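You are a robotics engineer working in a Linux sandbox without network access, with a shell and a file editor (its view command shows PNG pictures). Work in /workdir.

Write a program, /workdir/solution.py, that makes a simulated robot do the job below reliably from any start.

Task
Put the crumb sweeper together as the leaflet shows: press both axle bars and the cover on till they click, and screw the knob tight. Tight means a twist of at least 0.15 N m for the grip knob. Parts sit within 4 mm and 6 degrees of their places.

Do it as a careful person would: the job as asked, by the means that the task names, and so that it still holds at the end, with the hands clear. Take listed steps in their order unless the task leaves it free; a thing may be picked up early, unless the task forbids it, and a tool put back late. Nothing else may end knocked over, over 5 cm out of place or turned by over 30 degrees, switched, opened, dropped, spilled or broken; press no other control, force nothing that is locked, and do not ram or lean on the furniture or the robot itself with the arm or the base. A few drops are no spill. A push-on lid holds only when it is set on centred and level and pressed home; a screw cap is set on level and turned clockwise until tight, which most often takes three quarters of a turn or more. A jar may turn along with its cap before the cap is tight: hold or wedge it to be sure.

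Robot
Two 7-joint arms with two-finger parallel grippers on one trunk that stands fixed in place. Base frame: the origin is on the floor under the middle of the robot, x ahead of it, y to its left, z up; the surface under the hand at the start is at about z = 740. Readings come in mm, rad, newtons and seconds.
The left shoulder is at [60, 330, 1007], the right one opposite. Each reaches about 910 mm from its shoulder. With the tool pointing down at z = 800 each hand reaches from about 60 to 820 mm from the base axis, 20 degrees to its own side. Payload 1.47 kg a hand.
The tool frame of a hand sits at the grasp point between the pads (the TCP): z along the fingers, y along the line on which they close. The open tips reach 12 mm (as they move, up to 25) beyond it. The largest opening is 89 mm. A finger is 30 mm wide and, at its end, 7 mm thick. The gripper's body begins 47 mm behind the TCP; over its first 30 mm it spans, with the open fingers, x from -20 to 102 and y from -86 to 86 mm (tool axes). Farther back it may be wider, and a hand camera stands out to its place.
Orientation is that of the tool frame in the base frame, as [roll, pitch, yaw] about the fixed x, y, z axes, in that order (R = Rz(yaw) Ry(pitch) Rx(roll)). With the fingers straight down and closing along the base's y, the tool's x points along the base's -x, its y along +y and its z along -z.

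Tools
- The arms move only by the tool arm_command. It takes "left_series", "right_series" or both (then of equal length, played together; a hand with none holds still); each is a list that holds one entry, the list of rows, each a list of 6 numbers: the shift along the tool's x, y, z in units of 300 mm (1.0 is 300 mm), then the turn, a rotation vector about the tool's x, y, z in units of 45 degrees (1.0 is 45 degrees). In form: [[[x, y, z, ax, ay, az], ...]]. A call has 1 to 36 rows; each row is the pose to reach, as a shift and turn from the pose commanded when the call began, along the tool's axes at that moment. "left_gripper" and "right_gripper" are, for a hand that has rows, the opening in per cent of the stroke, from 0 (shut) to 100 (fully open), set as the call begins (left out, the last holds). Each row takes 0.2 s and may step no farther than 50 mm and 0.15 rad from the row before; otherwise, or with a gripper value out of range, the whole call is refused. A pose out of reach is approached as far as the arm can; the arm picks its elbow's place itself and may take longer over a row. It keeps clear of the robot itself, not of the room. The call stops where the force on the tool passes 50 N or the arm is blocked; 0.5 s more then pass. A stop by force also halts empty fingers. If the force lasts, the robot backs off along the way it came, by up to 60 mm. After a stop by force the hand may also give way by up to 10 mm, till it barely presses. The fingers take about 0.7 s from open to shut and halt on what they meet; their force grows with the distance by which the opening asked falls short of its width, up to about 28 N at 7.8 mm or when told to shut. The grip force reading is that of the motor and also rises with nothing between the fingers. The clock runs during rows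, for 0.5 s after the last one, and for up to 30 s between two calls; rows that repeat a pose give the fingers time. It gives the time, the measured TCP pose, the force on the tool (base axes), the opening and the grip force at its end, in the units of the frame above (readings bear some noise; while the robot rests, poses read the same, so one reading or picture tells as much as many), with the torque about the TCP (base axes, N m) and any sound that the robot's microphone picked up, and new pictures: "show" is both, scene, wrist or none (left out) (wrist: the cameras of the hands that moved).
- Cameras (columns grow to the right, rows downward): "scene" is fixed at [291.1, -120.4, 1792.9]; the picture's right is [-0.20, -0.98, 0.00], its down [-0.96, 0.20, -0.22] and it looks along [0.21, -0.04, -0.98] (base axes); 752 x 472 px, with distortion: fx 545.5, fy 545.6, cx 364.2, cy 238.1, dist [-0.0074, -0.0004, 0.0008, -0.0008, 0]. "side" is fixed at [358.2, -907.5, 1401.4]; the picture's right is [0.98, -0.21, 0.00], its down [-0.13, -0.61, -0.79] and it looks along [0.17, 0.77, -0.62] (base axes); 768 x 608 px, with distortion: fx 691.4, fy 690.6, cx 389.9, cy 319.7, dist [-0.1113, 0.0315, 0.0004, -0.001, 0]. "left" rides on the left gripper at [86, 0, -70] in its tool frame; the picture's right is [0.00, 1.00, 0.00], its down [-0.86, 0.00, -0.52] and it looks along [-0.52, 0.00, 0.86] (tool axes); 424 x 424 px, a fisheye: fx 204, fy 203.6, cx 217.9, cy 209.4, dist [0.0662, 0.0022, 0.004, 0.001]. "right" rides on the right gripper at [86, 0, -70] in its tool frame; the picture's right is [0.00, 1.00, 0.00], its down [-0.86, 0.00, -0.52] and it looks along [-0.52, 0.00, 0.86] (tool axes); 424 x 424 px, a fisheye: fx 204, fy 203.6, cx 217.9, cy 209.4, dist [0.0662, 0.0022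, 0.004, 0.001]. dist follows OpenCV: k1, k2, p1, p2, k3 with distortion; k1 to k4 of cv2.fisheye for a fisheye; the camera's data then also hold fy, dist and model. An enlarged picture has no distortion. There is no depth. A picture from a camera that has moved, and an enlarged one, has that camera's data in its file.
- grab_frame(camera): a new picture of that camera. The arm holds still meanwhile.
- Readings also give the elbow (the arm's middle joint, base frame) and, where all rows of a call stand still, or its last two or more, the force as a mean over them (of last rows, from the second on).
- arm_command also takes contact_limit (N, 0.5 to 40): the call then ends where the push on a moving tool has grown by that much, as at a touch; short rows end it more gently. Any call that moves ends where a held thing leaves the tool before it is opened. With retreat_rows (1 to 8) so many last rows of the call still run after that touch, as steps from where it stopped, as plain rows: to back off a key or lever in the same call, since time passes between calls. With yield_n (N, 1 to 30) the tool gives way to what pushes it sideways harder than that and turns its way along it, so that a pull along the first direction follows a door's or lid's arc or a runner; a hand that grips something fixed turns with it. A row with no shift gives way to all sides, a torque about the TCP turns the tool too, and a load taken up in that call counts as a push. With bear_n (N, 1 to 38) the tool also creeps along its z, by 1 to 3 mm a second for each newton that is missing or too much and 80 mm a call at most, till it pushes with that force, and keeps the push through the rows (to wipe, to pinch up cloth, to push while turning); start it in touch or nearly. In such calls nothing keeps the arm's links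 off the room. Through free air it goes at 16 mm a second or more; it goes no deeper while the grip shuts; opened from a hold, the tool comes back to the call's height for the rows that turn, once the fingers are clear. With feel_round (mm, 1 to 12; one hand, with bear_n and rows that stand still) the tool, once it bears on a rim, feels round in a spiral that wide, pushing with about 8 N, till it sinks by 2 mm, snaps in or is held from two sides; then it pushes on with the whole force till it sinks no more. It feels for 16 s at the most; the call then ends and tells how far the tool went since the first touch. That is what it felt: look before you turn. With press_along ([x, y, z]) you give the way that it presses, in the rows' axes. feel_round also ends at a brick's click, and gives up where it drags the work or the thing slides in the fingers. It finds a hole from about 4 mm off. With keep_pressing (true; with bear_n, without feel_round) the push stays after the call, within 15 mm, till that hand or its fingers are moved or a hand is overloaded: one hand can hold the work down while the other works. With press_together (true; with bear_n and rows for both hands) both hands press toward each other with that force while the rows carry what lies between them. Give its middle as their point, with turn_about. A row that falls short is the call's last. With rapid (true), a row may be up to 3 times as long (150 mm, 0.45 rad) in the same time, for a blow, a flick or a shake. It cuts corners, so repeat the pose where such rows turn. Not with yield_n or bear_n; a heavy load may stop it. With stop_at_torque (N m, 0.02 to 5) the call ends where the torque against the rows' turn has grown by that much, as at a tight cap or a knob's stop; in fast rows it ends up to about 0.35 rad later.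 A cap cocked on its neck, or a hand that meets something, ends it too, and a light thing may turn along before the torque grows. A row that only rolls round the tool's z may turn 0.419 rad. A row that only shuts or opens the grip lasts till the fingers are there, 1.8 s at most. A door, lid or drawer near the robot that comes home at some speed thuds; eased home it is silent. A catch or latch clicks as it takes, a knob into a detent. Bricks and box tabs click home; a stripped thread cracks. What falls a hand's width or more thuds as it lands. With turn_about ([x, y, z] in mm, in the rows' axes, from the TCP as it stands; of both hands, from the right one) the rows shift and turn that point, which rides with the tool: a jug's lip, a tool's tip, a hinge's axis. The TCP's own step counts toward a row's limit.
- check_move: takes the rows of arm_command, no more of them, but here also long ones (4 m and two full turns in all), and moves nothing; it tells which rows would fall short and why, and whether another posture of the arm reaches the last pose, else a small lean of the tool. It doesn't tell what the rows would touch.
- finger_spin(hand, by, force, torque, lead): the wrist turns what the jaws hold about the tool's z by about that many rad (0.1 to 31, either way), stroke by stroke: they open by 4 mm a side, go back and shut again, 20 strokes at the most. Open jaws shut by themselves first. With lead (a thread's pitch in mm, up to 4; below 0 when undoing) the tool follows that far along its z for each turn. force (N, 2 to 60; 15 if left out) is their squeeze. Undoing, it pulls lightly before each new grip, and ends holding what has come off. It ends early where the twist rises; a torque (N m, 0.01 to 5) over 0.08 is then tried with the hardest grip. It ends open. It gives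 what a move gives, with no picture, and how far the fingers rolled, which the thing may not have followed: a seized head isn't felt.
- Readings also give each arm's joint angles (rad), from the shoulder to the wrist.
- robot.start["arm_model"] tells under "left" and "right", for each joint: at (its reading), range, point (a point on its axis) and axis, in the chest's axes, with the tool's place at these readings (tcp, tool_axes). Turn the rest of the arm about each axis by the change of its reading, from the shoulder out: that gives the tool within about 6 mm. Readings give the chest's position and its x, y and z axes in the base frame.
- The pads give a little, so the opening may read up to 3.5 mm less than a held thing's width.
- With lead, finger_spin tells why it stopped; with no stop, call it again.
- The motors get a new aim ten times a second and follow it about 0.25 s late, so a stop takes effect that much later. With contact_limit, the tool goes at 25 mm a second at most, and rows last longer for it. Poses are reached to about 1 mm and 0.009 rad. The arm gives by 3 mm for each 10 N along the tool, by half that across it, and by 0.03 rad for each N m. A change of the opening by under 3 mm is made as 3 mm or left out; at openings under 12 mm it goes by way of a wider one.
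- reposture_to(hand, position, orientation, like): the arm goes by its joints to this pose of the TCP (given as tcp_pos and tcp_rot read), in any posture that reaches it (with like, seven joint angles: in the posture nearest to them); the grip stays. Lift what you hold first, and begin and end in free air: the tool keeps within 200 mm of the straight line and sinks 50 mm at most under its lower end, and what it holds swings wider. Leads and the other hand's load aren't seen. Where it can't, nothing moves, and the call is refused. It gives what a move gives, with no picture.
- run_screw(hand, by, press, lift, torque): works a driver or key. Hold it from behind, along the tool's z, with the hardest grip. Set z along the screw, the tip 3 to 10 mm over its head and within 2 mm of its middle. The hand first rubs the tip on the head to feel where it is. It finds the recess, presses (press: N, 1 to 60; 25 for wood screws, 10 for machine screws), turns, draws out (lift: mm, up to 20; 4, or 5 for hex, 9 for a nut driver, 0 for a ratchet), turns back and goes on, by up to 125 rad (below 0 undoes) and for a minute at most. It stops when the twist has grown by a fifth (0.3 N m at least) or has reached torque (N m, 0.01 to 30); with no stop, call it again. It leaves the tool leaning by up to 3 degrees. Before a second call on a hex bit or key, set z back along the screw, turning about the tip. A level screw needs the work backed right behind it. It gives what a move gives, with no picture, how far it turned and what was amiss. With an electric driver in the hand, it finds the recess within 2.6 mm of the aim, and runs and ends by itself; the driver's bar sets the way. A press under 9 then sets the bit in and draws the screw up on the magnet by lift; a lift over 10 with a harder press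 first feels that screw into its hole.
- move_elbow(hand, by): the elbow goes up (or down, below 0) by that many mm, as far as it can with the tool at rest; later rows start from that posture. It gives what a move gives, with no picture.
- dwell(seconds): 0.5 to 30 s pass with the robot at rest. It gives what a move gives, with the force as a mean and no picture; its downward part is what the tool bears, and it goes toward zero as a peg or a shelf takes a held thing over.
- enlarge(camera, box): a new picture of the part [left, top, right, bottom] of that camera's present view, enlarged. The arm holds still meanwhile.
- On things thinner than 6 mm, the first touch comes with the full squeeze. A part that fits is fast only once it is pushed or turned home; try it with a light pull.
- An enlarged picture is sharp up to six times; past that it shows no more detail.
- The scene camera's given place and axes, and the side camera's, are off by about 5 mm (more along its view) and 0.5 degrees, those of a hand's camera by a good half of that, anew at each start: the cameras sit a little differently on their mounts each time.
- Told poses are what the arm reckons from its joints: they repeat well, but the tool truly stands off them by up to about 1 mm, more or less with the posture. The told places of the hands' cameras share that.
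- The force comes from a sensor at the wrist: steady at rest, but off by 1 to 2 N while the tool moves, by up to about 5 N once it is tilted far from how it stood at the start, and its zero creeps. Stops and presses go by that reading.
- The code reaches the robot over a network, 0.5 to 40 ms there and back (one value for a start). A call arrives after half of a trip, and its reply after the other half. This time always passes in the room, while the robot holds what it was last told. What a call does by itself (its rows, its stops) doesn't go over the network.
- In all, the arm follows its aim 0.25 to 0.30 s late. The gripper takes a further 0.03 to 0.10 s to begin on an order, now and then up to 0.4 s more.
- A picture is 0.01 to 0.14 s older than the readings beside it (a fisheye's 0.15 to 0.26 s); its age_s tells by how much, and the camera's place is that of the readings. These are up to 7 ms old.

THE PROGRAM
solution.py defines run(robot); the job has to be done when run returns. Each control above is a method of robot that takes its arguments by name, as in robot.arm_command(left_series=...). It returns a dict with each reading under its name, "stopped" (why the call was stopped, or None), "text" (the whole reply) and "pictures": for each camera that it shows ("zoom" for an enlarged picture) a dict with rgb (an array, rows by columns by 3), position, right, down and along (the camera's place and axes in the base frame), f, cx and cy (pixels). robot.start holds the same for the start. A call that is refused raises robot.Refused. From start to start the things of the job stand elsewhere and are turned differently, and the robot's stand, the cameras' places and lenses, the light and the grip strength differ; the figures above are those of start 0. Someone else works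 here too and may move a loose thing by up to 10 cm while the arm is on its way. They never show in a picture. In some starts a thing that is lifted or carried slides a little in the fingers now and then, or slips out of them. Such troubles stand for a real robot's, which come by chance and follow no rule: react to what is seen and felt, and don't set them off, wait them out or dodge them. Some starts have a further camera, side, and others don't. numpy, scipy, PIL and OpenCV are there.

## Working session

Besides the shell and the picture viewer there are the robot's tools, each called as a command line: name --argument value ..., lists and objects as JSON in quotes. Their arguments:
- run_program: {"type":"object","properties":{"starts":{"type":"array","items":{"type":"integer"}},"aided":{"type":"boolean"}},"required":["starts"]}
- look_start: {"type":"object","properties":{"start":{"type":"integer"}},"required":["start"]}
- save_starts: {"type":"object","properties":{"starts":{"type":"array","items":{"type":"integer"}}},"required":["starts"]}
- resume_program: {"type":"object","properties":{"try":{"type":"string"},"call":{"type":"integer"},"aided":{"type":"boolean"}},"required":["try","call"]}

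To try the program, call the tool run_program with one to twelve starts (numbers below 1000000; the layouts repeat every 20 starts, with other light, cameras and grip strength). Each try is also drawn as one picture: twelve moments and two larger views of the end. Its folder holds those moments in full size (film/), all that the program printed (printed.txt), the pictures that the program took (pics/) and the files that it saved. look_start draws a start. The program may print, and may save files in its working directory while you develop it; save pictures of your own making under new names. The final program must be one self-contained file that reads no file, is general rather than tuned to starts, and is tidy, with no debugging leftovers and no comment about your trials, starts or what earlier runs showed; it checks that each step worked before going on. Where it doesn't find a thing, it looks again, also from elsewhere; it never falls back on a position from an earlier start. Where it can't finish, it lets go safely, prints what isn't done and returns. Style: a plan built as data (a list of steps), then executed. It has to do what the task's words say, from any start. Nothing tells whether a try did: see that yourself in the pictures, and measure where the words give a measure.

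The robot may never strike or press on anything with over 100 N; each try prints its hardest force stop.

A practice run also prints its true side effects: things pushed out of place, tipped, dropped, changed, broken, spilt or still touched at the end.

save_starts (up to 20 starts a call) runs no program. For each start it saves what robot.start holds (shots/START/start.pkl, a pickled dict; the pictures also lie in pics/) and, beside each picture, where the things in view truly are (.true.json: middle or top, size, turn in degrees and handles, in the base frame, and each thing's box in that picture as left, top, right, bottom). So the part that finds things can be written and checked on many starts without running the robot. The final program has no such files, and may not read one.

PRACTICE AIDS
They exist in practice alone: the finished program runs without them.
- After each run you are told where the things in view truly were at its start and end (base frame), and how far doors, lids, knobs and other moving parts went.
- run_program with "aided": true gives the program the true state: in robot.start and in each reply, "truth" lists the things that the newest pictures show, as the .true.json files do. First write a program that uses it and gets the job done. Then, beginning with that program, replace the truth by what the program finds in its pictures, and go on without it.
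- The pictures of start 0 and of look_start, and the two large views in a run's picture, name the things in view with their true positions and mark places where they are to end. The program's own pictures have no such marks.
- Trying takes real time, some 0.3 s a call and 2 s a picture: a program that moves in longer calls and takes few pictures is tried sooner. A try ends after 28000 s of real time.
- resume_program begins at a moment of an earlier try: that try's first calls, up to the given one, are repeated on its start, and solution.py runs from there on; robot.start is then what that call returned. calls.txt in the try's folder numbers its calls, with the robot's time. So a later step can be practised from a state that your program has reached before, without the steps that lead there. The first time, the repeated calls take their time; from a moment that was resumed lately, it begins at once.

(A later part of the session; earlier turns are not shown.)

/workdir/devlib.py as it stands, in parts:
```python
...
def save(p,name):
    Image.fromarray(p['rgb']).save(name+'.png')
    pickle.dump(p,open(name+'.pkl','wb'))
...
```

run_program --starts '[167,168,169,171,172,173,174,177,195,196,198,199]'

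```text
start 167: the program ran to its end; ended at 590 s after 376 calls; force stops 0; side effects: none; picture: runs/033_start167/film.png
truly, at the start (base frame, mm): sweeper chassis middle [510.0, 27.0, 754.0], turned 180.0 degrees; wheel axle middle [386.0, 189.0, 749.0], turned -126.0 degrees; brush roller middle [593.0, 123.0, 752.0], turned -90.0 degrees; crumb pan middle [690.0, 283.0, 752.0], turned -25.0 degrees; wheel axle middle [581.0, 251.0, 749.0], turned -52.0 degrees; brush roller middle [439.0, 368.0, 752.0], turned -141.0 degrees; crumb pan middle [571.0, -81.0, 752.0], turned 45.0 degrees; brush comb middle [566.0, 378.0, 751.0], turned 53.0 degrees; axle bar middle [377.0, -17.0, 745.0], turned -89.0 degrees; axle bar middle [319.0, 10.0, 745.0], turned -90.0 degrees; sweeper cover middle [589.0, -239.0, 762.0], turned 157.0 degrees; grip knob middle [340.0, -212.0, 757.0], turned 92.0 degrees
truly, at the end (base frame, mm): sweeper chassis middle [520.0, 26.0, 754.0], turned -180.0 degrees; wheel axle middle [598.0, 27.0, 749.0], turned 180.0 degrees; brush roller middle [539.0, 26.0, 752.0], turned -180.0 degrees; crumb pan middle [471.0, 26.0, 755.0], turned -180.0 degrees; wheel axle middle [443.0, 26.0, 749.0], turned -180.0 degrees; brush roller middle [501.0, 26.0, 752.0], turned -180.0 degrees; crumb pan middle [569.0, 26.0, 755.0], turned 0.0 degrees; brush comb middle [520.0, 26.0, 758.0], turned 0.0 degrees; axle bar middle [521.0, -15.0, 765.0], turned 0.0 degrees; axle bar middle [520.0, 67.0, 765.0], turned 0.0 degrees; sweeper cover middle [520.0, 26.0, 778.0], turned -180.0 degrees; grip knob middle [520.0, 26.0, 806.0], turned 142.0 degrees; tasting cup middle [355.0, -790.0, 757.0], turned -90.0 degrees; funnel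 lid middle [445.0, -800.0, 748.0], turned -90.0 degrees; filter disc middle [540.0, -805.0, 767.0], turned -90.0 degrees; tasting cup middle [355.0, -865.0, 757.0], turned -90.0 degrees
put in the cover: the cover has slipped
The sweeper is put together and its knob is tight.

start 168: the program ran to its end; ended at 595 s after 389 calls; force stops 0; side effects: none; picture: runs/033_start168/film.png
truly, at the start (base frame, mm): sweeper chassis middle [552.0, -123.0, 754.0], turned -93.0 degrees; wheel axle middle [391.0, 29.0, 749.0], turned 166.0 degrees; brush roller middle [677.0, -208.0, 752.0], turned -139.0 degrees; crumb pan middle [700.0, -67.0, 752.0], turned 106.0 degrees; wheel axle middle [413.0, 141.0, 749.0], turned -67.0 degrees; brush roller middle [569.0, 171.0, 752.0], turned -80.0 degrees; crumb pan middle [736.0, 51.0, 752.0], turned 14.0 degrees; brush comb middle [658.0, 35.0, 751.0], turned -133.0 degrees; axle bar middle [377.0, -118.0, 745.0], turned -120.0 degrees; axle bar middle [453.0, -181.0, 745.0], turned 91.0 degrees; sweeper cover middle [531.0, -412.0, 762.0], turned -80.0 degrees; grip knob middle [361.0, -249.0, 757.0], turned -5.0 degrees
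truly, at the end (base frame, mm): sweeper chassis middle [561.0, -117.0, 754.0], turned -91.0 degrees; wheel axle middle [563.0, -40.0, 749.0], turned 89.0 degrees; brush roller middle [561.0, -98.0, 752.0], turned -91.0 degrees; crumb pan middle [562.0, -68.0, 755.0], turned 89.0 degrees; wheel axle middle [559.0, -194.0, 749.0], turned -91.0 degrees; brush roller middle [560.0, -136.0, 752.0], turned -91.0 degrees; crumb pan middle [559.0, -167.0, 755.0], turned 89.0 degrees; brush comb middle [561.0, -117.0, 758.0], turned -91.0 degrees; sweeper cover middle [561.0, -117.0, 778.0], turned -91.0 degrees; grip knob middle [561.0, -117.0, 806.0], turned 39.0 degrees; toothpick pot middle [430.0, 765.0, 770.0], turned -90.0 degrees; white dish middle [635.0, 695.0, 748.0], turned -90.0 degrees; soy sauce cruet middle [470.0, 850.0, 783.0], turned -90.0 degrees; vinegar cruet middle [560.0, 845.0, 783.0], turned -90.0 degrees; tasting cup middle [405.0, -890.0, 757.0], turned -90.0 degrees
put in the comb: the comb has slipped
The sweeper is put together and its knob is tight.

start 169: the program ran to its end; ended at 544 s after 357 calls; force stops 0; side effects: none; picture: runs/033_start169/film.png
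truly, at the start (base frame, mm): sweeper chassis middle [428.0, -85.0, 754.0], turned -97.0 degrees; wheel axle middle [406.0, 315.0, 749.0], turned -138.0 degrees; brush roller middle [584.0, -73.0, 752.0], turned -58.0 degrees; crumb pan middle [583.0, 293.0, 752.0], turned -59.0 degrees; wheel axle middle [343.0, 94.0, 749.0], turned 160.0 degrees; brush roller middle [477.0, 141.0, 752.0], turned 10.0 degrees; crumb pan middle [568.0, 159.0, 752.0], turned -83.0 degrees; brush comb middle [409.0, 132.0, 751.0], turned -167.0 degrees; axle bar middle [339.0, -83.0, 745.0], turned -83.0 degrees; axle bar middle [278.0, -13.0, 745.0], turned 93.0 degrees; sweeper cover middle [511.0, -363.0, 762.0], turned 61.0 degrees; grip knob middle [563.0, -191.0, 757.0], turned -95.0 degrees; leaflet middle [804.0, -7.0, 873.0], turned -84.0 degrees
truly, at the end (base frame, mm): sweeper chassis middle [432.0, -85.0, 754.0], turned -99.0 degrees; wheel axle middle [420.0, -162.0, 749.0], turned -99.0 degrees; brush roller middle [428.0, -104.0, 752.0], turned -99.0 degrees; crumb pan middle [424.0, -134.0, 755.0], turned -99.0 degrees; wheel axle middle [445.0, -9.0, 749.0], turned 81.0 degrees; brush roller middle [435.0, -67.0, 752.0], turned 81.0 degrees; crumb pan middle [440.0, -37.0, 755.0], turned -99.0 degrees; brush comb middle [432.0, -85.0, 758.0], turned -99.0 degrees; axle bar middle [391.0, -79.0, 765.0], turned -99.0 degrees; axle bar middle [472.0, -92.0, 765.0], turned 81.0 degrees; sweeper cover middle [432.0, -85.0, 778.0], turned 81.0 degrees; grip knob middle [432.0, -85.0, 806.0], turned -58.0 degrees; white dish middle [535.0, 745.0, 748.0], turned -90.0 degrees; toothpick pot middle [330.0, 815.0, 770.0], turned -90.0 degrees; tasting cup middle [305.0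, -840.0, 757.0], turned -90.0 degrees; funnel lid middle [395.0, -850.0, 748.0], turned -90.0 degrees
The sweeper is put together and its knob is tight.

start 171: the program ran to its end; ended at 571 s after 364 calls; force stops 0; side effects: none; picture: runs/033_start171/film.png
truly, at the start (base frame, mm): sweeper chassis middle [500.0, -206.0, 754.0], turned -180.0 degrees; wheel axle middle [660.0, -101.0, 749.0], turned 163.0 degrees; brush roller middle [394.0, 182.0, 752.0], turned 6.0 degrees; crumb pan middle [517.0, 203.0, 752.0], turned 104.0 degrees; wheel axle middle [480.0, 22.0, 749.0], turned -57.0 degrees; brush roller middle [493.0, -66.0, 752.0], turned 82.0 degrees; crumb pan middle [588.0, 36.0, 752.0], turned -94.0 degrees; brush comb middle [607.0, 133.0, 751.0], turned 99.0 degrees; axle bar middle [369.0, -134.0, 745.0], turned -89.0 degrees; axle bar middle [327.0, -82.0, 745.0], turned -95.0 degrees; sweeper cover middle [521.0, -433.0, 762.0], turned 163.0 degrees; grip knob middle [326.0, -297.0, 757.0], turned -17.0 degrees; leaflet middle [823.0, -239.0, 873.0], turned -96.0 degrees
truly, at the end (base frame, mm): sweeper chassis middle [506.0, -207.0, 754.0], turned -176.0 degrees; wheel axle middle [429.0, -212.0, 749.0], turned -177.0 degrees; brush roller middle [487.0, -208.0, 752.0], turned 3.0 degrees; crumb pan middle [456.0, -210.0, 755.0], turned 3.0 degrees; wheel axle middle [583.0, -203.0, 749.0], turned 3.0 degrees; brush roller middle [525.0, -207.0, 752.0], turned -176.0 degrees; crumb pan middle [554.0, -205.0, 755.0], turned 4.0 degrees; brush comb middle [506.0, -207.0, 758.0], turned 4.0 degrees; axle bar middle [503.0, -166.0, 765.0], turned 4.0 degrees; axle bar middle [508.0, -248.0, 765.0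], turned -177.0 degrees; sweeper cover middle [506.0, -207.0, 778.0], turned -177.0 degrees; grip knob middle [506.0, -207.0, 806.0], turned -7.0 degrees; toothpick pot middle [380.0, 715.0, 770.0], turned -90.0 degrees; white dish middle [585.0, 645.0, 748.0], turned -90.0 degrees; soy sauce cruet middle [420.0, 800.0, 783.0], turned -90.0 degrees; vinegar cruet middle [510.0, 795.0, 783.0], turned -90.0 degrees
put in the crumb pan: the crumb pan is not where it was
The sweeper is put together and its knob is tight.

start 172: the program ran to its end; ended at 687 s after 427 calls; force stops 0; side effects: none; picture: runs/033_start172/film.png
truly, at the start (base frame, mm): sweeper chassis middle [539.0, -232.0, 754.0], turned -86.0 degrees; wheel axle middle [618.0, -35.0, 749.0], turned -105.0 degrees; brush roller middle [536.0, 178.0, 752.0], turned 59.0 degrees; crumb pan middle [528.0, -42.0, 752.0], turned -2.0 degrees; wheel axle middle [641.0, 104.0, 749.0], turned 180.0 degrees; brush roller middle [560.0, 43.0, 752.0], turned 58.0 degrees; crumb pan middle [741.0, -17.0, 752.0], turned -73.0 degrees; brush comb middle [437.0, 59.0, 751.0], turned -81.0 degrees; axle bar middle [693.0, -220.0, 745.0], turned -34.0 degrees; axle bar middle [398.0, -288.0, 745.0], turned 106.0 degrees; sweeper cover middle [697.0, -510.0, 762.0], turned 172.0 degrees; grip knob middle [506.0, -511.0, 757.0], turned -126.0 degrees
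truly, at the end (base frame, mm): sweeper chassis middle [549.0, -231.0, 754.0], turned -86.0 degrees; wheel axle middle [543.0, -153.0, 749.0], turned 94.0 degrees; brush roller middle [550.0, -250.0, 752.0], turned -86.0 degrees; crumb pan middle [545.0, -182.0, 755.0], turned -86.0 degrees; wheel axle middle [554.0, -308.0, 749.0], turned -86.0 degrees; brush roller middle [547.0, -212.0, 752.0], turned 94.0 degrees; crumb pan middle [552.0, -280.0, 755.0], turned -86.0 degrees; brush comb middle [548.0, -231.0, 758.0], turned -86.0 degrees; axle bar middle [508.0, -233.0, 765.0], turned 94.0 degrees; axle bar middle [590.0, -228.0, 765.0], turned -86.0 degrees; sweeper cover middle [549.0, -231.0, 778.0], turned -86.0 degrees; grip knob middle [549.0, -231.0, 806.0], turned -114.0 degrees; toothpick pot middle [430.0, 665.0, 770.0], turned -90.0 degrees; soy sauce cruet middle [470.0, 750.0, 783.0], turned -90.0 degrees; vinegar cruet middle [560.0, 745.0, 783.0], turned -90.0 degrees; white dish middle [635.0, 595.0, 748.0], turned -90.0 degrees
put in the wheel axle: the wheel axle is not where it was
put in the brush roller: the brush roller has slipped
put in the crumb pan: the crumb pan has slipped
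The sweeper is put together and its knob is tight.

start 173: the program ran to its end; ended at 549 s after 369 calls; force stops 0; side effects: none; picture: runs/033_start173/film.png
truly, at the start (base frame, mm): sweeper chassis middle [525.0, -20.0, 754.0], turned -84.0 degrees; wheel axle middle [516.0, 130.0, 749.0], turned 91.0 degrees; brush roller middle [648.0, -29.0, 752.0], turned -113.0 degrees; crumb pan middle [523.0, 317.0, 752.0], turned 47.0 degrees; wheel axle middle [460.0, 164.0, 749.0], turned 89.0 degrees; brush roller middle [674.0, 162.0, 752.0], turned -76.0 degrees; crumb pan middle [672.0, 66.0, 752.0], turned 143.0 degrees; brush comb middle [684.0, 265.0, 751.0], turned 171.0 degrees; axle bar middle [441.0, -92.0, 745.0], turned -86.0 degrees; axle bar middle [387.0, 8.0, 745.0], turned -94.0 degrees; sweeper cover middle [626.0, -331.0, 762.0], turned 103.0 degrees; grip knob middle [419.0, -238.0, 757.0], turned 25.0 degrees; leaflet middle [836.0, -189.0, 873.0], turned -91.0 degrees
truly, at the end (base frame, mm): sweeper chassis middle [532.0, -15.0, 754.0], turned -83.0 degrees; wheel axle middle [541.0, -91.0, 749.0], turned 97.0 degrees; brush roller middle [534.0, -34.0, 752.0], turned -83.0 degrees; crumb pan middle [526.0, 34.0, 755.0], turned 97.0 degrees; wheel axle middle [522.0, 62.0, 749.0], turned 97.0 degrees; brush roller middle [529.0, 4.0, 752.0], turned -83.0 degrees; crumb pan middle [538.0, -63.0, 755.0], turned 97.0 degrees; brush comb middle [532.0, -14.0, 758.0], turned 97.0 degrees; axle bar middle [573.0, -10.0, 765.0], turned -83.0 degrees; axle bar middle [491.0, -20.0, 765.0], turned -83.0 degrees; sweeper cover middle [532.0, -15.0, 778.0], turned 97.0 degrees; grip knob middle [532.0, -15.0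, 806.0], turned 80.0 degrees; toothpick pot middle [430.0, 815.0, 770.0], turned -90.0 degrees; tasting cup middle [405.0, -840.0, 757.0], turned -90.0 degrees; white dish middle [635.0, 745.0, 748.0], turned -90.0 degrees
put in the crumb pan: the crumb pan is not where it was
The sweeper is put together and its knob is tight.

start 174: the program ran to its end; ended at 551 s after 360 calls; force stops 0; side effects: none; picture: runs/033_start174/film.png
truly, at the start (base frame, mm): sweeper chassis middle [540.0, -150.0, 754.0], turned -90.0 degrees; wheel axle middle [506.0, 34.0, 749.0], turned -35.0 degrees; brush roller middle [595.0, 125.0, 752.0], turned -93.0 degrees; crumb pan middle [605.0, 219.0, 752.0], turned 137.0 degrees; wheel axle middle [400.0, -37.0, 749.0], turned 101.0 degrees; brush roller middle [434.0, 141.0, 752.0], turned -166.0 degrees; crumb pan middle [602.0, 29.0, 752.0], turned 81.0 degrees; brush comb middle [401.0, -89.0, 751.0], turned -70.0 degrees; axle bar middle [404.0, -218.0, 745.0], turned 142.0 degrees; axle bar middle [653.0, -216.0, 745.0], turned 118.0 degrees; sweeper cover middle [568.0, -459.0, 762.0], turned -4.0 degrees; grip knob middle [480.0, -334.0, 757.0], turned 33.0 degrees
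truly, at the end (base frame, mm): sweeper chassis middle [548.0, -145.0, 754.0], turned -91.0 degrees; wheel axle middle [550.0, -68.0, 749.0], turned -91.0 degrees; brush roller middle [547.0, -164.0, 752.0], turned -91.0 degrees; crumb pan middle [547.0, -193.0, 755.0], turned 89.0 degrees; wheel axle middle [546.0, -222.0, 749.0], turned 89.0 degrees; brush roller middle [548.0, -126.0, 752.0], turned 89.0 degrees; crumb pan middle [549.0, -96.0, 755.0], turned 89.0 degrees; brush comb middle [548.0, -145.0, 758.0], turned -91.0 degrees; axle bar middle [507.0, -144.0, 765.0], turned 89.0 degrees; axle bar middle [589.0, -146.0, 765.0], turned -91.0 degrees; sweeper cover middle [548.0, -145.0, 778.0], turned 89.0 degrees; grip knob middle [548.0, -145.0, 806.0], turned 38.0 degrees; white dish middle [635.0, 645.0, 748.0], turned -90.0 degrees
The sweeper is put together and its knob is tight.

start 177: the program ran to its end; ended at 579 s after 375 calls; force stops 0; side effects: none; picture: runs/033_start177/film.png
truly, at the start (base frame, mm): sweeper chassis middle [419.0, -79.0, 754.0], turned 0.0 degrees; wheel axle middle [369.0, 9.0, 749.0], turned -97.0 degrees; brush roller middle [632.0, -83.0, 752.0], turned -81.0 degrees; crumb pan middle [669.0, 186.0, 752.0], turned -123.0 degrees; wheel axle middle [320.0, 115.0, 749.0], turned 169.0 degrees; brush roller middle [501.0, 63.0, 752.0], turned -122.0 degrees; crumb pan middle [612.0, 60.0, 752.0], turned -91.0 degrees; brush comb middle [403.0, 204.0, 751.0], turned 107.0 degrees; axle bar middle [440.0, -294.0, 745.0], turned 45.0 degrees; axle bar middle [298.0, -82.0, 745.0], turned 91.0 degrees; sweeper cover middle [630.0, -405.0, 762.0], turned -98.0 degrees; grip knob middle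 [551.0, -219.0, 757.0], turned -168.0 degrees
truly, at the end (base frame, mm): sweeper chassis middle [423.0, -76.0, 754.0], turned 1.0 degrees; wheel axle middle [500.0, -75.0, 749.0], turned -179.0 degrees; brush roller middle [403.0, -77.0, 752.0], turned 1.0 degrees; crumb pan middle [374.0, -77.0, 755.0], turned -179.0 degrees; wheel axle middle [345.0, -78.0, 749.0], turned -179.0 degrees; brush roller middle [442.0, -76.0, 752.0], turned -179.0 degrees; crumb pan middle [472.0, -75.0, 755.0], turned 1.0 degrees; brush comb middle [422.0, -77.0, 758.0], turned -179.0 degrees; axle bar middle [423.0, -117.0, 765.0], turned 1.0 degrees; axle bar middle [422.0, -35.0, 765.0], turned -179.0 degrees; sweeper cover middle [423.0, -76.0, 778.0], turned 1.0 degrees; grip knob middle [423.0, -76.0, 806.0], turned -119.0 degrees; toothpick pot middle [380.0, 715.0, 770.0], turned -90.0 degrees; white dish middle [585.0, 645.0, 748.0], turned -90.0 degrees; soy sauce cruet middle [420.0, 800.0, 783.0], turned -90.0 degrees; vinegar cruet middle [510.0, 795.0, 783.0], turned -90.0 degrees
The sweeper is put together and its knob is tight.

start 195: the program ran to its end; ended at 546 s after 366 calls; force stops 0; side effects: none; picture: runs/033_start195/film.png
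truly, at the start (base frame, mm): sweeper chassis middle [481.0, -105.0, 754.0], turned -91.0 degrees; wheel axle middle [399.0, 52.0, 749.0], turned 26.0 degrees; brush roller middle [658.0, 142.0, 752.0], turned -18.0 degrees; crumb pan middle [604.0, 39.0, 752.0], turned -6.0 degrees; wheel axle middle [555.0, 136.0, 749.0], turned 141.0 degrees; brush roller middle [309.0, 65.0, 752.0], turned -10.0 degrees; crumb pan middle [642.0, -88.0, 752.0], turned -98.0 degrees; brush comb middle [467.0, 179.0, 751.0], turned 159.0 degrees; axle bar middle [399.0, -131.0, 745.0], turned -93.0 degrees; axle bar middle [331.0, -180.0, 745.0], turned -90.0 degrees; sweeper cover middle [559.0, -360.0, 762.0], turned -24.0 degrees; grip knob middle [637.0, -191.0, 757.0], turned 107.0 degrees
truly, at the end (base frame, mm): sweeper chassis middle [489.0, -101.0, 754.0], turned -86.0 degrees; wheel axle middle [484.0, -24.0, 749.0], turned 94.0 degrees; brush roller middle [490.0, -120.0, 752.0], turned -86.0 degrees; crumb pan middle [486.0, -52.0, 755.0], turned 95.0 degrees; wheel axle middle [493.0, -178.0, 749.0], turned 94.0 degrees; brush roller middle [487.0, -82.0, 752.0], turned 94.0 degrees; crumb pan middle [492.0, -150.0, 755.0], turned -86.0 degrees; brush comb middle [488.0, -100.0, 758.0], turned 94.0 degrees; axle bar middle [448.0, -103.0, 765.0], turned -86.0 degrees; axle bar middle [530.0, -98.0, 765.0], turned -86.0 degrees; sweeper cover middle [489.0, -101.0, 778.0], turned -86.0 degrees; grip knob middle [489.0, -101.0, 806.0], turned 116.0 degrees; toothpick pot middle [380.0, 715.0, 770.0], turned -90.0 degrees; white dish middle [585.0, 645.0, 748.0], turned -90.0 degrees
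put in the brush roller: the brush roller is not where it was
The sweeper is put together and its knob is tight.

start 196: the program ran to its end; ended at 550 s after 357 calls; force stops 0; side effects: none; picture: runs/033_start196/film.png
truly, at the start (base frame, mm): sweeper chassis middle [574.0, 1.0, 754.0], turned 162.0 degrees; wheel axle middle [264.0, -39.0, 749.0], turned 41.0 degrees; brush roller middle [503.0, 110.0, 752.0], turned -86.0 degrees; crumb pan middle [436.0, 294.0, 752.0], turned -113.0 degrees; wheel axle middle [541.0, 323.0, 749.0], turned 28.0 degrees; brush roller middle [657.0, 248.0, 752.0], turned -35.0 degrees; crumb pan middle [400.0, 72.0, 752.0], turned -96.0 degrees; brush comb middle [369.0, 143.0, 751.0], turned -94.0 degrees; axle bar middle [331.0, -20.0, 745.0], turned -90.0 degrees; axle bar middle [392.0, -110.0, 745.0], turned -101.0 degrees; sweeper cover middle [556.0, -221.0, 762.0], turned 139.0 degrees; grip knob middle [358.0, -373.0, 757.0], turned 23.0 degrees; leaflet middle [802.0, -90.0, 873.0], turned -89.0 degrees
truly, at the end (base frame, mm): sweeper chassis middle [582.0, -2.0, 754.0], turned 164.0 degrees; wheel axle middle [507.0, 20.0, 749.0], turned -16.0 degrees; brush roller middle [563.0, 3.0, 752.0], turned 164.0 degrees; crumb pan middle [534.0, 12.0, 755.0], turned 164.0 degrees; wheel axle middle [656.0, -23.0, 749.0], turned -16.0 degrees; brush roller middle [600.0, -7.0, 752.0], turned 164.0 degrees; crumb pan middle [628.0, -16.0, 755.0], turned 164.0 degrees; brush comb middle [582.0, -2.0, 758.0], turned 164.0 degrees; axle bar middle [571.0, -41.0, 765.0], turned -16.0 degrees; axle bar middle [593.0, 38.0, 765.0], turned -15.0 degrees; sweeper cover middle [582.0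, -2.0, 778.0], turned 164.0 degrees; grip knob middle [582.0, -2.0, 806.0], turned 57.0 degrees; white dish middle [535.0, 745.0, 748.0], turned -90.0 degrees; toothpick pot middle [330.0, 815.0, 770.0], turned -90.0 degrees; tasting cup middle [305.0, -840.0, 757.0], turned -90.0 degrees; funnel lid middle [395.0, -850.0, 748.0], turned -90.0 degrees
The sweeper is put together and its knob is tight.

start 198: the program ran to its end; ended at 543 s after 361 calls; force stops 0; side effects: none; picture: runs/033_start198/film.png
truly, at the start (base frame, mm): sweeper chassis middle [588.0, -9.0, 754.0], turned 90.0 degrees; wheel axle middle [515.0, 367.0, 749.0], turned -129.0 degrees; brush roller middle [627.0, 151.0, 752.0], turned 69.0 degrees; crumb pan middle [344.0, 191.0, 752.0], turned -25.0 degrees; wheel axle middle [417.0, 270.0, 749.0], turned -90.0 degrees; brush roller middle [627.0, 253.0, 752.0], turned -25.0 degrees; crumb pan middle [402.0, 86.0, 752.0], turned -56.0 degrees; brush comb middle [518.0, 136.0, 751.0], turned -2.0 degrees; axle bar middle [399.0, -101.0, 745.0], turned -91.0 degrees; axle bar middle [317.0, -74.0, 745.0], turned 97.0 degrees; sweeper cover middle [572.0, -242.0, 762.0], turned 10.0 degrees; grip knob middle [487.0, 20.0, 757.0], turned 122.0 degrees
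truly, at the end (base frame, mm): sweeper chassis middle [597.0, -10.0, 754.0], turned 86.0 degrees; wheel axle middle [592.0, -88.0, 749.0], turned -94.0 degrees; brush roller middle [598.0, 9.0, 752.0], turned 86.0 degrees; crumb pan middle [594.0, -60.0, 755.0], turned -94.0 degrees; wheel axle middle [602.0, 67.0, 749.0], turned -93.0 degrees; brush roller middle [595.0, -29.0, 752.0], turned -94.0 degrees; crumb pan middle [600.0, 39.0, 755.0], turned -94.0 degrees; brush comb middle [596.0, -10.0, 758.0], turned 87.0 degrees; axle bar middle [638.0, -13.0, 765.0], turned -94.0 degrees; axle bar middle [556.0, -8.0, 765.0], turned 86.0 degrees; sweeper cover middle [597.0, -10.0, 778.0], turned -94.0 degrees; grip knob middle [597.0, -10.0, 806.0], turned 120.0 degrees; tasting cup middle [355.0, -790.0, 757.0], turned -90.0 degrees; funnel lid middle [445.0, -800.0, 748.0], turned -90.0 degrees; filter disc middle [540.0, -805.0, 767.0], turned -90.0 degrees; toothpick pot middle [380.0, 865.0, 770.0], turned -90.0 degrees
The sweeper is put together and its knob is tight.

start 199: the program ran to its end; ended at 690 s after 451 calls; force stops 0; side effects: none; picture: runs/033_start199/film.png
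truly, at the start (base frame, mm): sweeper chassis middle [564.0, -151.0, 754.0], turned 90.0 degrees; wheel axle middle [256.0, 107.0, 749.0], turned -1.0 degrees; brush roller middle [603.0, 15.0, 752.0], turned -29.0 degrees; crumb pan middle [694.0, 156.0, 752.0], turned 65.0 degrees; wheel axle middle [515.0, 77.0, 749.0], turned 157.0 degrees; brush roller middle [424.0, 225.0, 752.0], turned 83.0 degrees; crumb pan middle [549.0, 176.0, 752.0], turned 34.0 degrees; brush comb middle [395.0, 91.0, 751.0], turned 161.0 degrees; axle bar middle [318.0, -99.0, 745.0], turned -88.0 degrees; axle bar middle [267.0, -90.0, 745.0], turned -103.0 degrees; sweeper cover middle [413.0, -155.0, 762.0], turned 97.0 degrees; grip knob middle [391.0, -372.0, 757.0], turned -2.0 degrees; leaflet middle [808.0, -110.0, 873.0], turned -93.0 degrees
truly, at the end (base frame, mm): sweeper chassis middle [574.0, -145.0, 754.0], turned 88.0 degrees; wheel axle middle [576.0, -68.0, 749.0], turned -92.0 degrees; brush roller middle [575.0, -126.0, 752.0], turned -91.0 degrees; crumb pan middle [572.0, -194.0, 755.0], turned 88.0 degrees; wheel axle middle [571.0, -222.0, 749.0], turned 89.0 degrees; brush roller middle [573.0, -164.0, 752.0], turned 88.0 degrees; crumb pan middle [575.0, -96.0, 755.0], turned 89.0 degrees; brush comb middle [573.0, -145.0, 758.0], turned 88.0 degrees; axle bar middle [615.0, -146.0, 765.0], turned -92.0 degrees; axle bar middle [533.0, -144.0, 765.0], turned -92.0 degrees; sweeper cover middle [574.0, -145.0, 778.0], turned 88.0 degrees; grip knob middle [574.0, -145.0, 806.0], turned 1.0 degrees; white dish middle [535.0, 745.0, 748.0], turned -90.0 degrees; toothpick pot middle [330.0, 815.0, 770.0], turned -90.0 degrees; tasting cup middle [305.0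, -840.0, 757.0], turned -90.0 degrees; funnel lid middle [395.0, -850.0, 748.0], turned -90.0 degrees
put in the brush roller: the brush roller has slipped
put in the crumb pan: the crumb pan has slipped
put in the cover: the cover does not go into its place
The sweeper is put together and its knob is tight.
```

View /workdir/runs/033_start168/film.png

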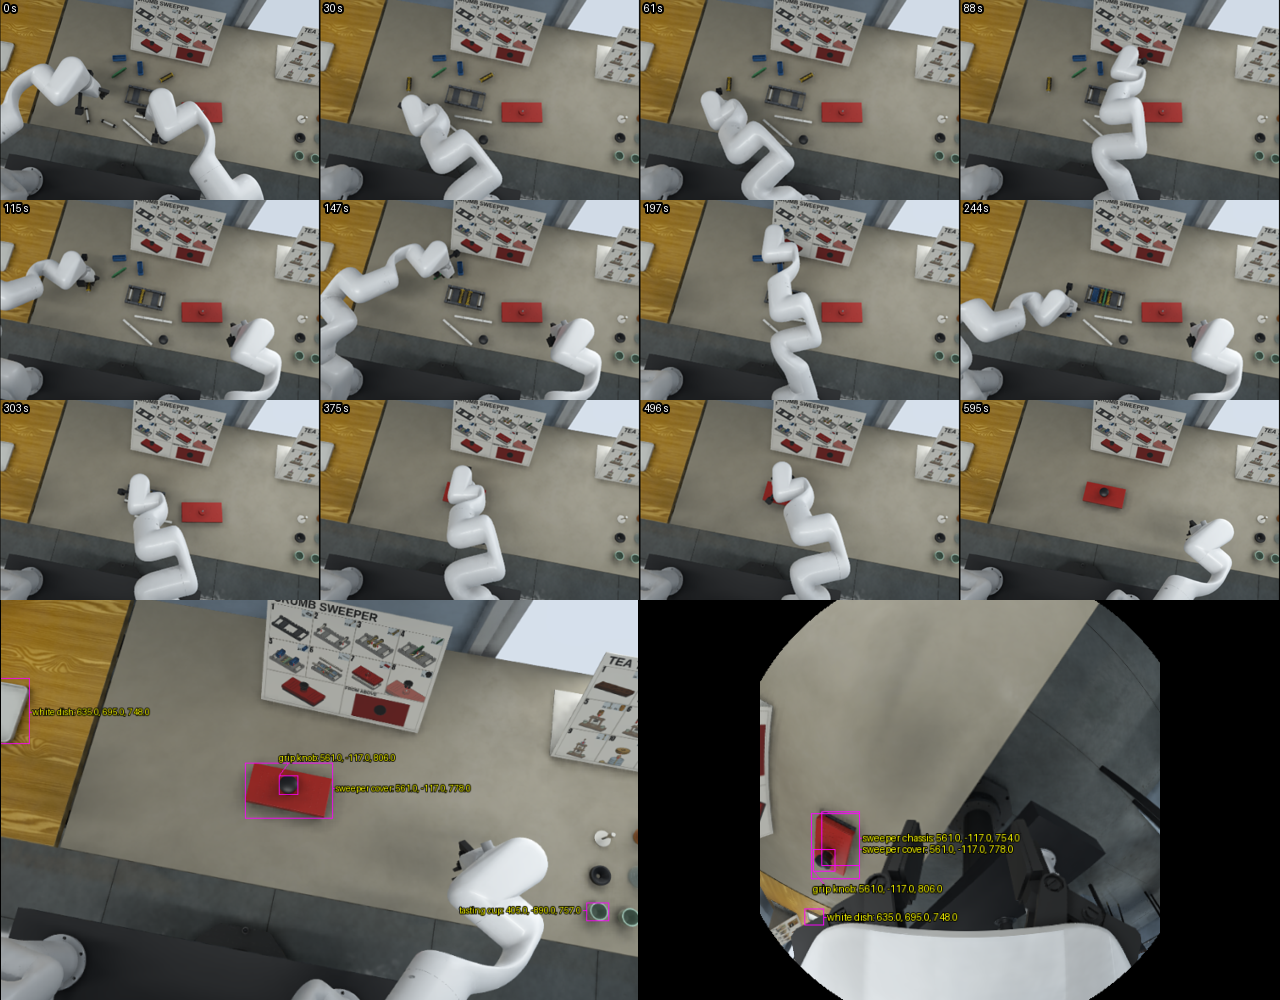

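View /workdir/runs/033_start199/film.png

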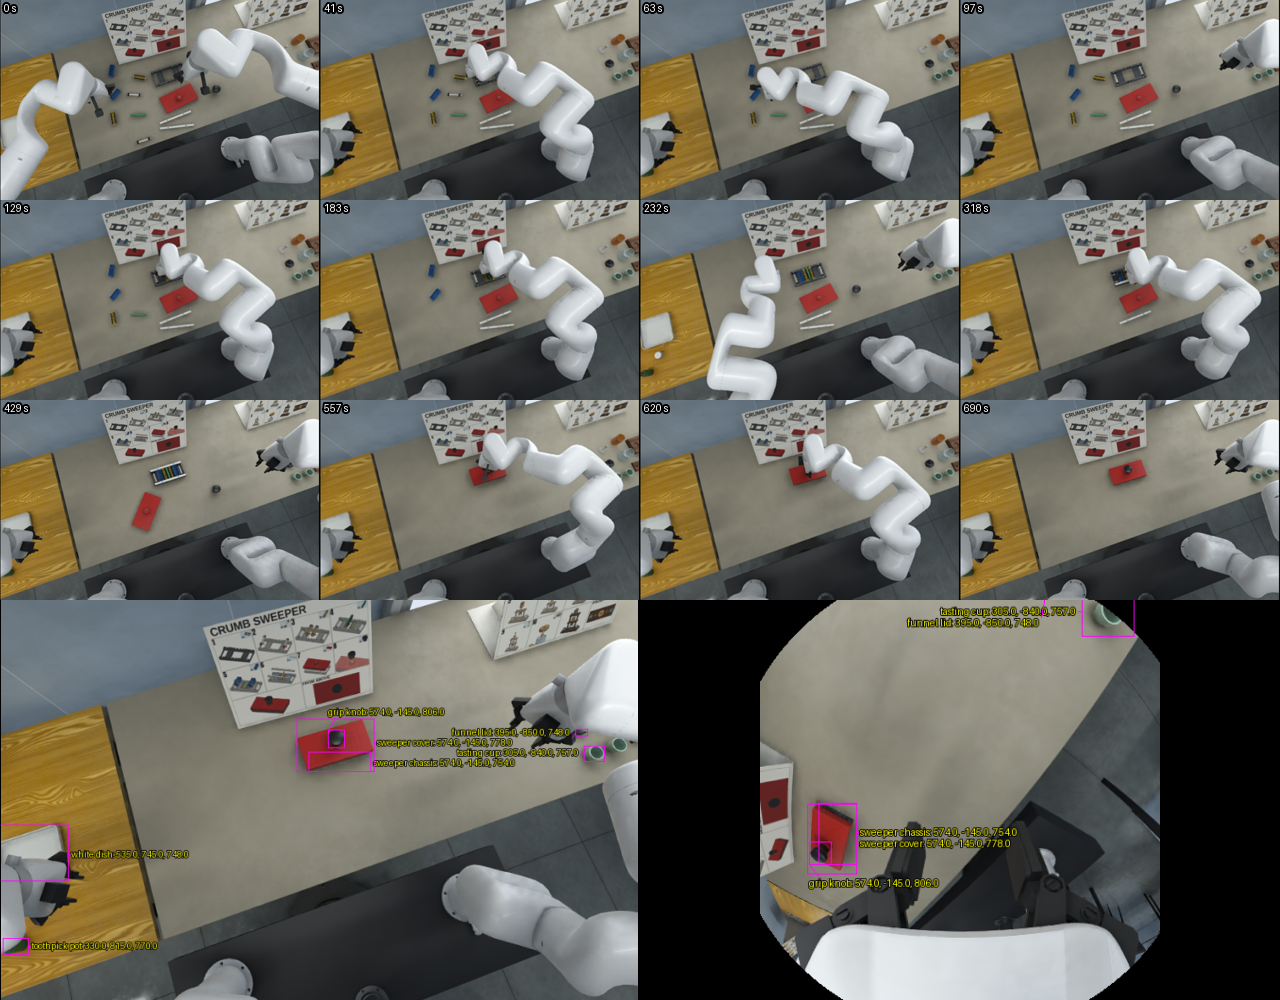

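```bash
cd /workdir; ls runs/033_start199/pics | grep png | tr '\n' ' '; sed -n 1205,1241p solution.py; sed -n '/^def run(/,$p' solution.py; grep -n "^PLAN = " -A22 solution.py
```

```text
000_left.png 000_right.png 000_scene.png 000_side.png 005_scene.png 006_side.png 009_right.png 011_right.png 019_right.png 022_right.png 030_right.png 033_right.png 036_right.png 043_right.png 047_right.png 056_right.png 058_right.png 061_right.png 071_scene.png 072_side.png 075_right.png 077_right.png 080_right.png 082_right.png 089_right.png 092_right.png 101_right.png 103_right.png 105_right.png 113_right.png 116_right.png 124_right.png 126_right.png 129_right.png 136_right.png 139_right.png 147_right.png 151_left.png 153_left.png 160_left.png 163_left.png 171_left.png 173_left.png 175_left.png 184_scene.png 185_side.png 187_left.png 189_left.png 193_right.png 195_right.png 202_right.png 205_right.png 212_right.png 215_right.png 217_right.png 223_right.png 226_right.png 234_right.png 245_right.png 247_right.png 253_right.png 257_right.png 264_right.png 275_right.png 277_right.png 284_right.png 287_right.png 293_right.png 299_right.png 306_right.png 312_right.png 318_right.png 330_scene.png 331_side.png 333_left.png 335_left.png 338_right.png 340_right.png 347_right.png 350_right.png 357_right.png 368_right.png 370_right.png 376_right.png 379_right.png 391_right.png 402_right.png 412_right.png 423_right.png 433_right.png 444_right.png 455_right.png 465_right.png 476_right.png 486_right.png 498_right.png     convey(hand, pose(bench.chassis[:3, :3] @ step.peek(seat)) @ goal(42))
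    if not measure(24):
        bench.chassis = None
        raise Setback("the sweeper is not where it was")
    hand.go(goal(42), rest=0)
    for nudge in NUDGES:
        hand.go(goal(step.entry), step=12)
        measure(3)
        hand.settle(goal(step.entry))
        hand.lower(step.entry + 3)
        contact = hand.bear(5)
        check_hold(hand)
        part = hand.pose @ hand.held.grip
        height = part[2, 3] - (bench.chassis @ seat)[2, 3]
        if height < step.home:
            return hand
        along = carry(inverse(part), contact)[0]
        if step.kind in BETWEEN_RAILS and abs(along) > 18:
            shift = np.array([shift[0] - np.sign(along), 0, 0])
        else:
            shift = np.array([*nudge, 0])
        hand.rise(max(4, step.entry - height))
    raise Setback(f"the {step.kind.name} does not go into its place")


def lay_in(bench, step):
    hand = put_in(bench, step)
    release(hand, step.slack)
    view, before = hand.look(), bench.sweeper.solids
    bench.build(bench.fitted + [Thing(step.kind, step.seat)])
    measure_sweeper(bench, hand, view, [], 4)
    solids, P, others = step.kind.solids, bench.chassis @ step.seat, [(before, bench.chassis)]
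    fit = refine(view, solids, search(view, solids, P, (2.5, 2, 0, 0, 0, 0), others),
                 np.array([1.5, 1.5, 0.3, 0.005, 0.005, 0.02]), others, prior=P)
    if fit.support < 0.4 or PlanView(view).agreement(solids, fit.pose, others) < 0.2:
        raise Undone(f"the {step.kind.name} did not stay in its place")

def run(robot):
    placing = [number for number, step in enumerate(PLAN) if step.action in (lay_in, start_thread)]
    bench = Bench(robot, [PLAN[number].kind for number in placing])
    number, setbacks, troubled = 0, [0] * len(PLAN), False
    while number < len(PLAN) and setbacks[number] < ATTEMPTS:
        step = PLAN[number]
        try:
            if troubled:
                free_hand(bench)
            step.action(bench, step)
            number, troubled = number + 1, False
        except (Setback, robot.Refused) as trouble:
            print(f"{wording(step)}: {trouble}")
            setbacks[number] += 1
            troubled = True
            if isinstance(trouble, Undone):
                bench.build(bench.fitted[:-1])
                number = placing[len(bench.fitted)]
    withdraw(bench)
    left = [wording(step) for step in PLAN[number:]]
    print("Not done: " + ", ".join(left) if left else "The sweeper is put together and its knob is tight.")
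1614:PLAN = [
1615-    Step(find_chassis, CHASSIS),
1616-    Step(lay_in, AXLE, flat(77, 0, 9.1, QUARTER), 23, 6, 3),
1617-    Step(lay_in, AXLE, flat(-77, 0, 9.1, QUARTER), 23, 6, 3),
1618-    Step(lay_in, ROLLER, flat(19, 0, 12.3, QUARTER), 23, 5, 2),
1619-    Step(lay_in, ROLLER, flat(-19, 0, 12.3, QUARTER), 23, 5, 2),
1620-    Step(lay_in, COMB, flat(0, 0, 6.4, QUARTER), 17, 4.5, 2),
1621-    Step(lay_in, PAN, flat(49, 0, 3, QUARTER), 27, 3.5, 3),
1622-    Step(lay_in, PAN, flat(-49, 0, 3, QUARTER), 27, 3.5, 3),
1623-    Step(lay_in, BAR, flat(0, 41, 20), 11, 5, peek=beside_bar),
1624-    Step(press_home, BAR, flat(0, 41, 20)),
1625-    Step(lay_in, BAR, flat(0, -41, 20), 11, 5, peek=beside_bar),
1626-    Step(press_home, BAR, flat(0, -41, 20)),
1627-    Step(lay_in, COVER, COVER_SEAT, 19, 3.5, peek=behind_cover),
1628-    Step(press_home, COVER, COVER_SEAT),
1629-    Step(start_thread, KNOB, KNOB_SEAT, 16, 10),
1630-    Step(tighten, KNOB, KNOB_SEAT),
1631-]
1632-VERBS = {find_chassis: "find", lay_in: "put in", press_home: "press home", start_thread: "set on", tighten: "tighten"}
1633-ATTEMPTS = 6
1634-
1635-
1636-def wording(step):
```

```bash
cd /workdir; python3 -c "
from PIL import Image
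ims=[Image.open(f'runs/033_start199/pics/{n}_right.png').convert('RGB') for n in (277,284,287,293,347,350)]
W=Image.new('RGB',(424*3,424*2))
for i,m in enumerate(ims): W.paste(m,((i%3)*424,(i//3)*424))
W.save('m199.png')
"; sed -n 1005,1025p solution.py; grep -n "NUDGES =" -A2 solution.py; grep -n "def behind_cover" -A5 solution.py
```

```text
def check_hold(hand):
    """A part that slips is either gone or hangs lower, by a piece of another width."""
    kind, grip, width, origin = hand.held
    if abs(hand.opening - width) > 3:
        hand.held = Held(kind, pose(15 * EZ) @ grip, hand.opening, origin) if hand.opening > 2 else None
        raise Setback(f"the {kind.name} has slipped")


def measure_held(bench, hand, view):
    """See how far the held part has sunk, or a bar has swung, in the fingers; returns it as a body."""
    kind, others, T = hand.held.kind, bench.bodies_near(hand.pose), hand.pose @ hand.held.grip
    swing, spin = 0.12 * (kind is BAR), 0.03 if kind is COVER else 0.003
    rough = search(view, kind.solids, raised(T, -3), (0, 0, 4, 0, swing, 0), others)
    fit = refine(view, kind.solids, rough, np.array([0.15, 0.15, 2, 0.001, 0.001 + swing / 4, spin]), others)
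    if fit.support > 0.4:
        hand.held = hand.held._replace(grip=inverse(hand.pose) @ fit.pose)
    return kind.solids, hand.pose @ hand.held.grip


1168:NUDGES = [(0, 0), (0, 1), (0, -1), (1, 0), (-1, 0), (0, 0)]
1169-
1170-
1610:def behind_cover(seat):
1611-    return -55 * (seat @ COVER.tips)[:3, 0]
1612-
1613-
1614-PLAN = [
1615-    Step(find_chassis, CHASSIS),
```

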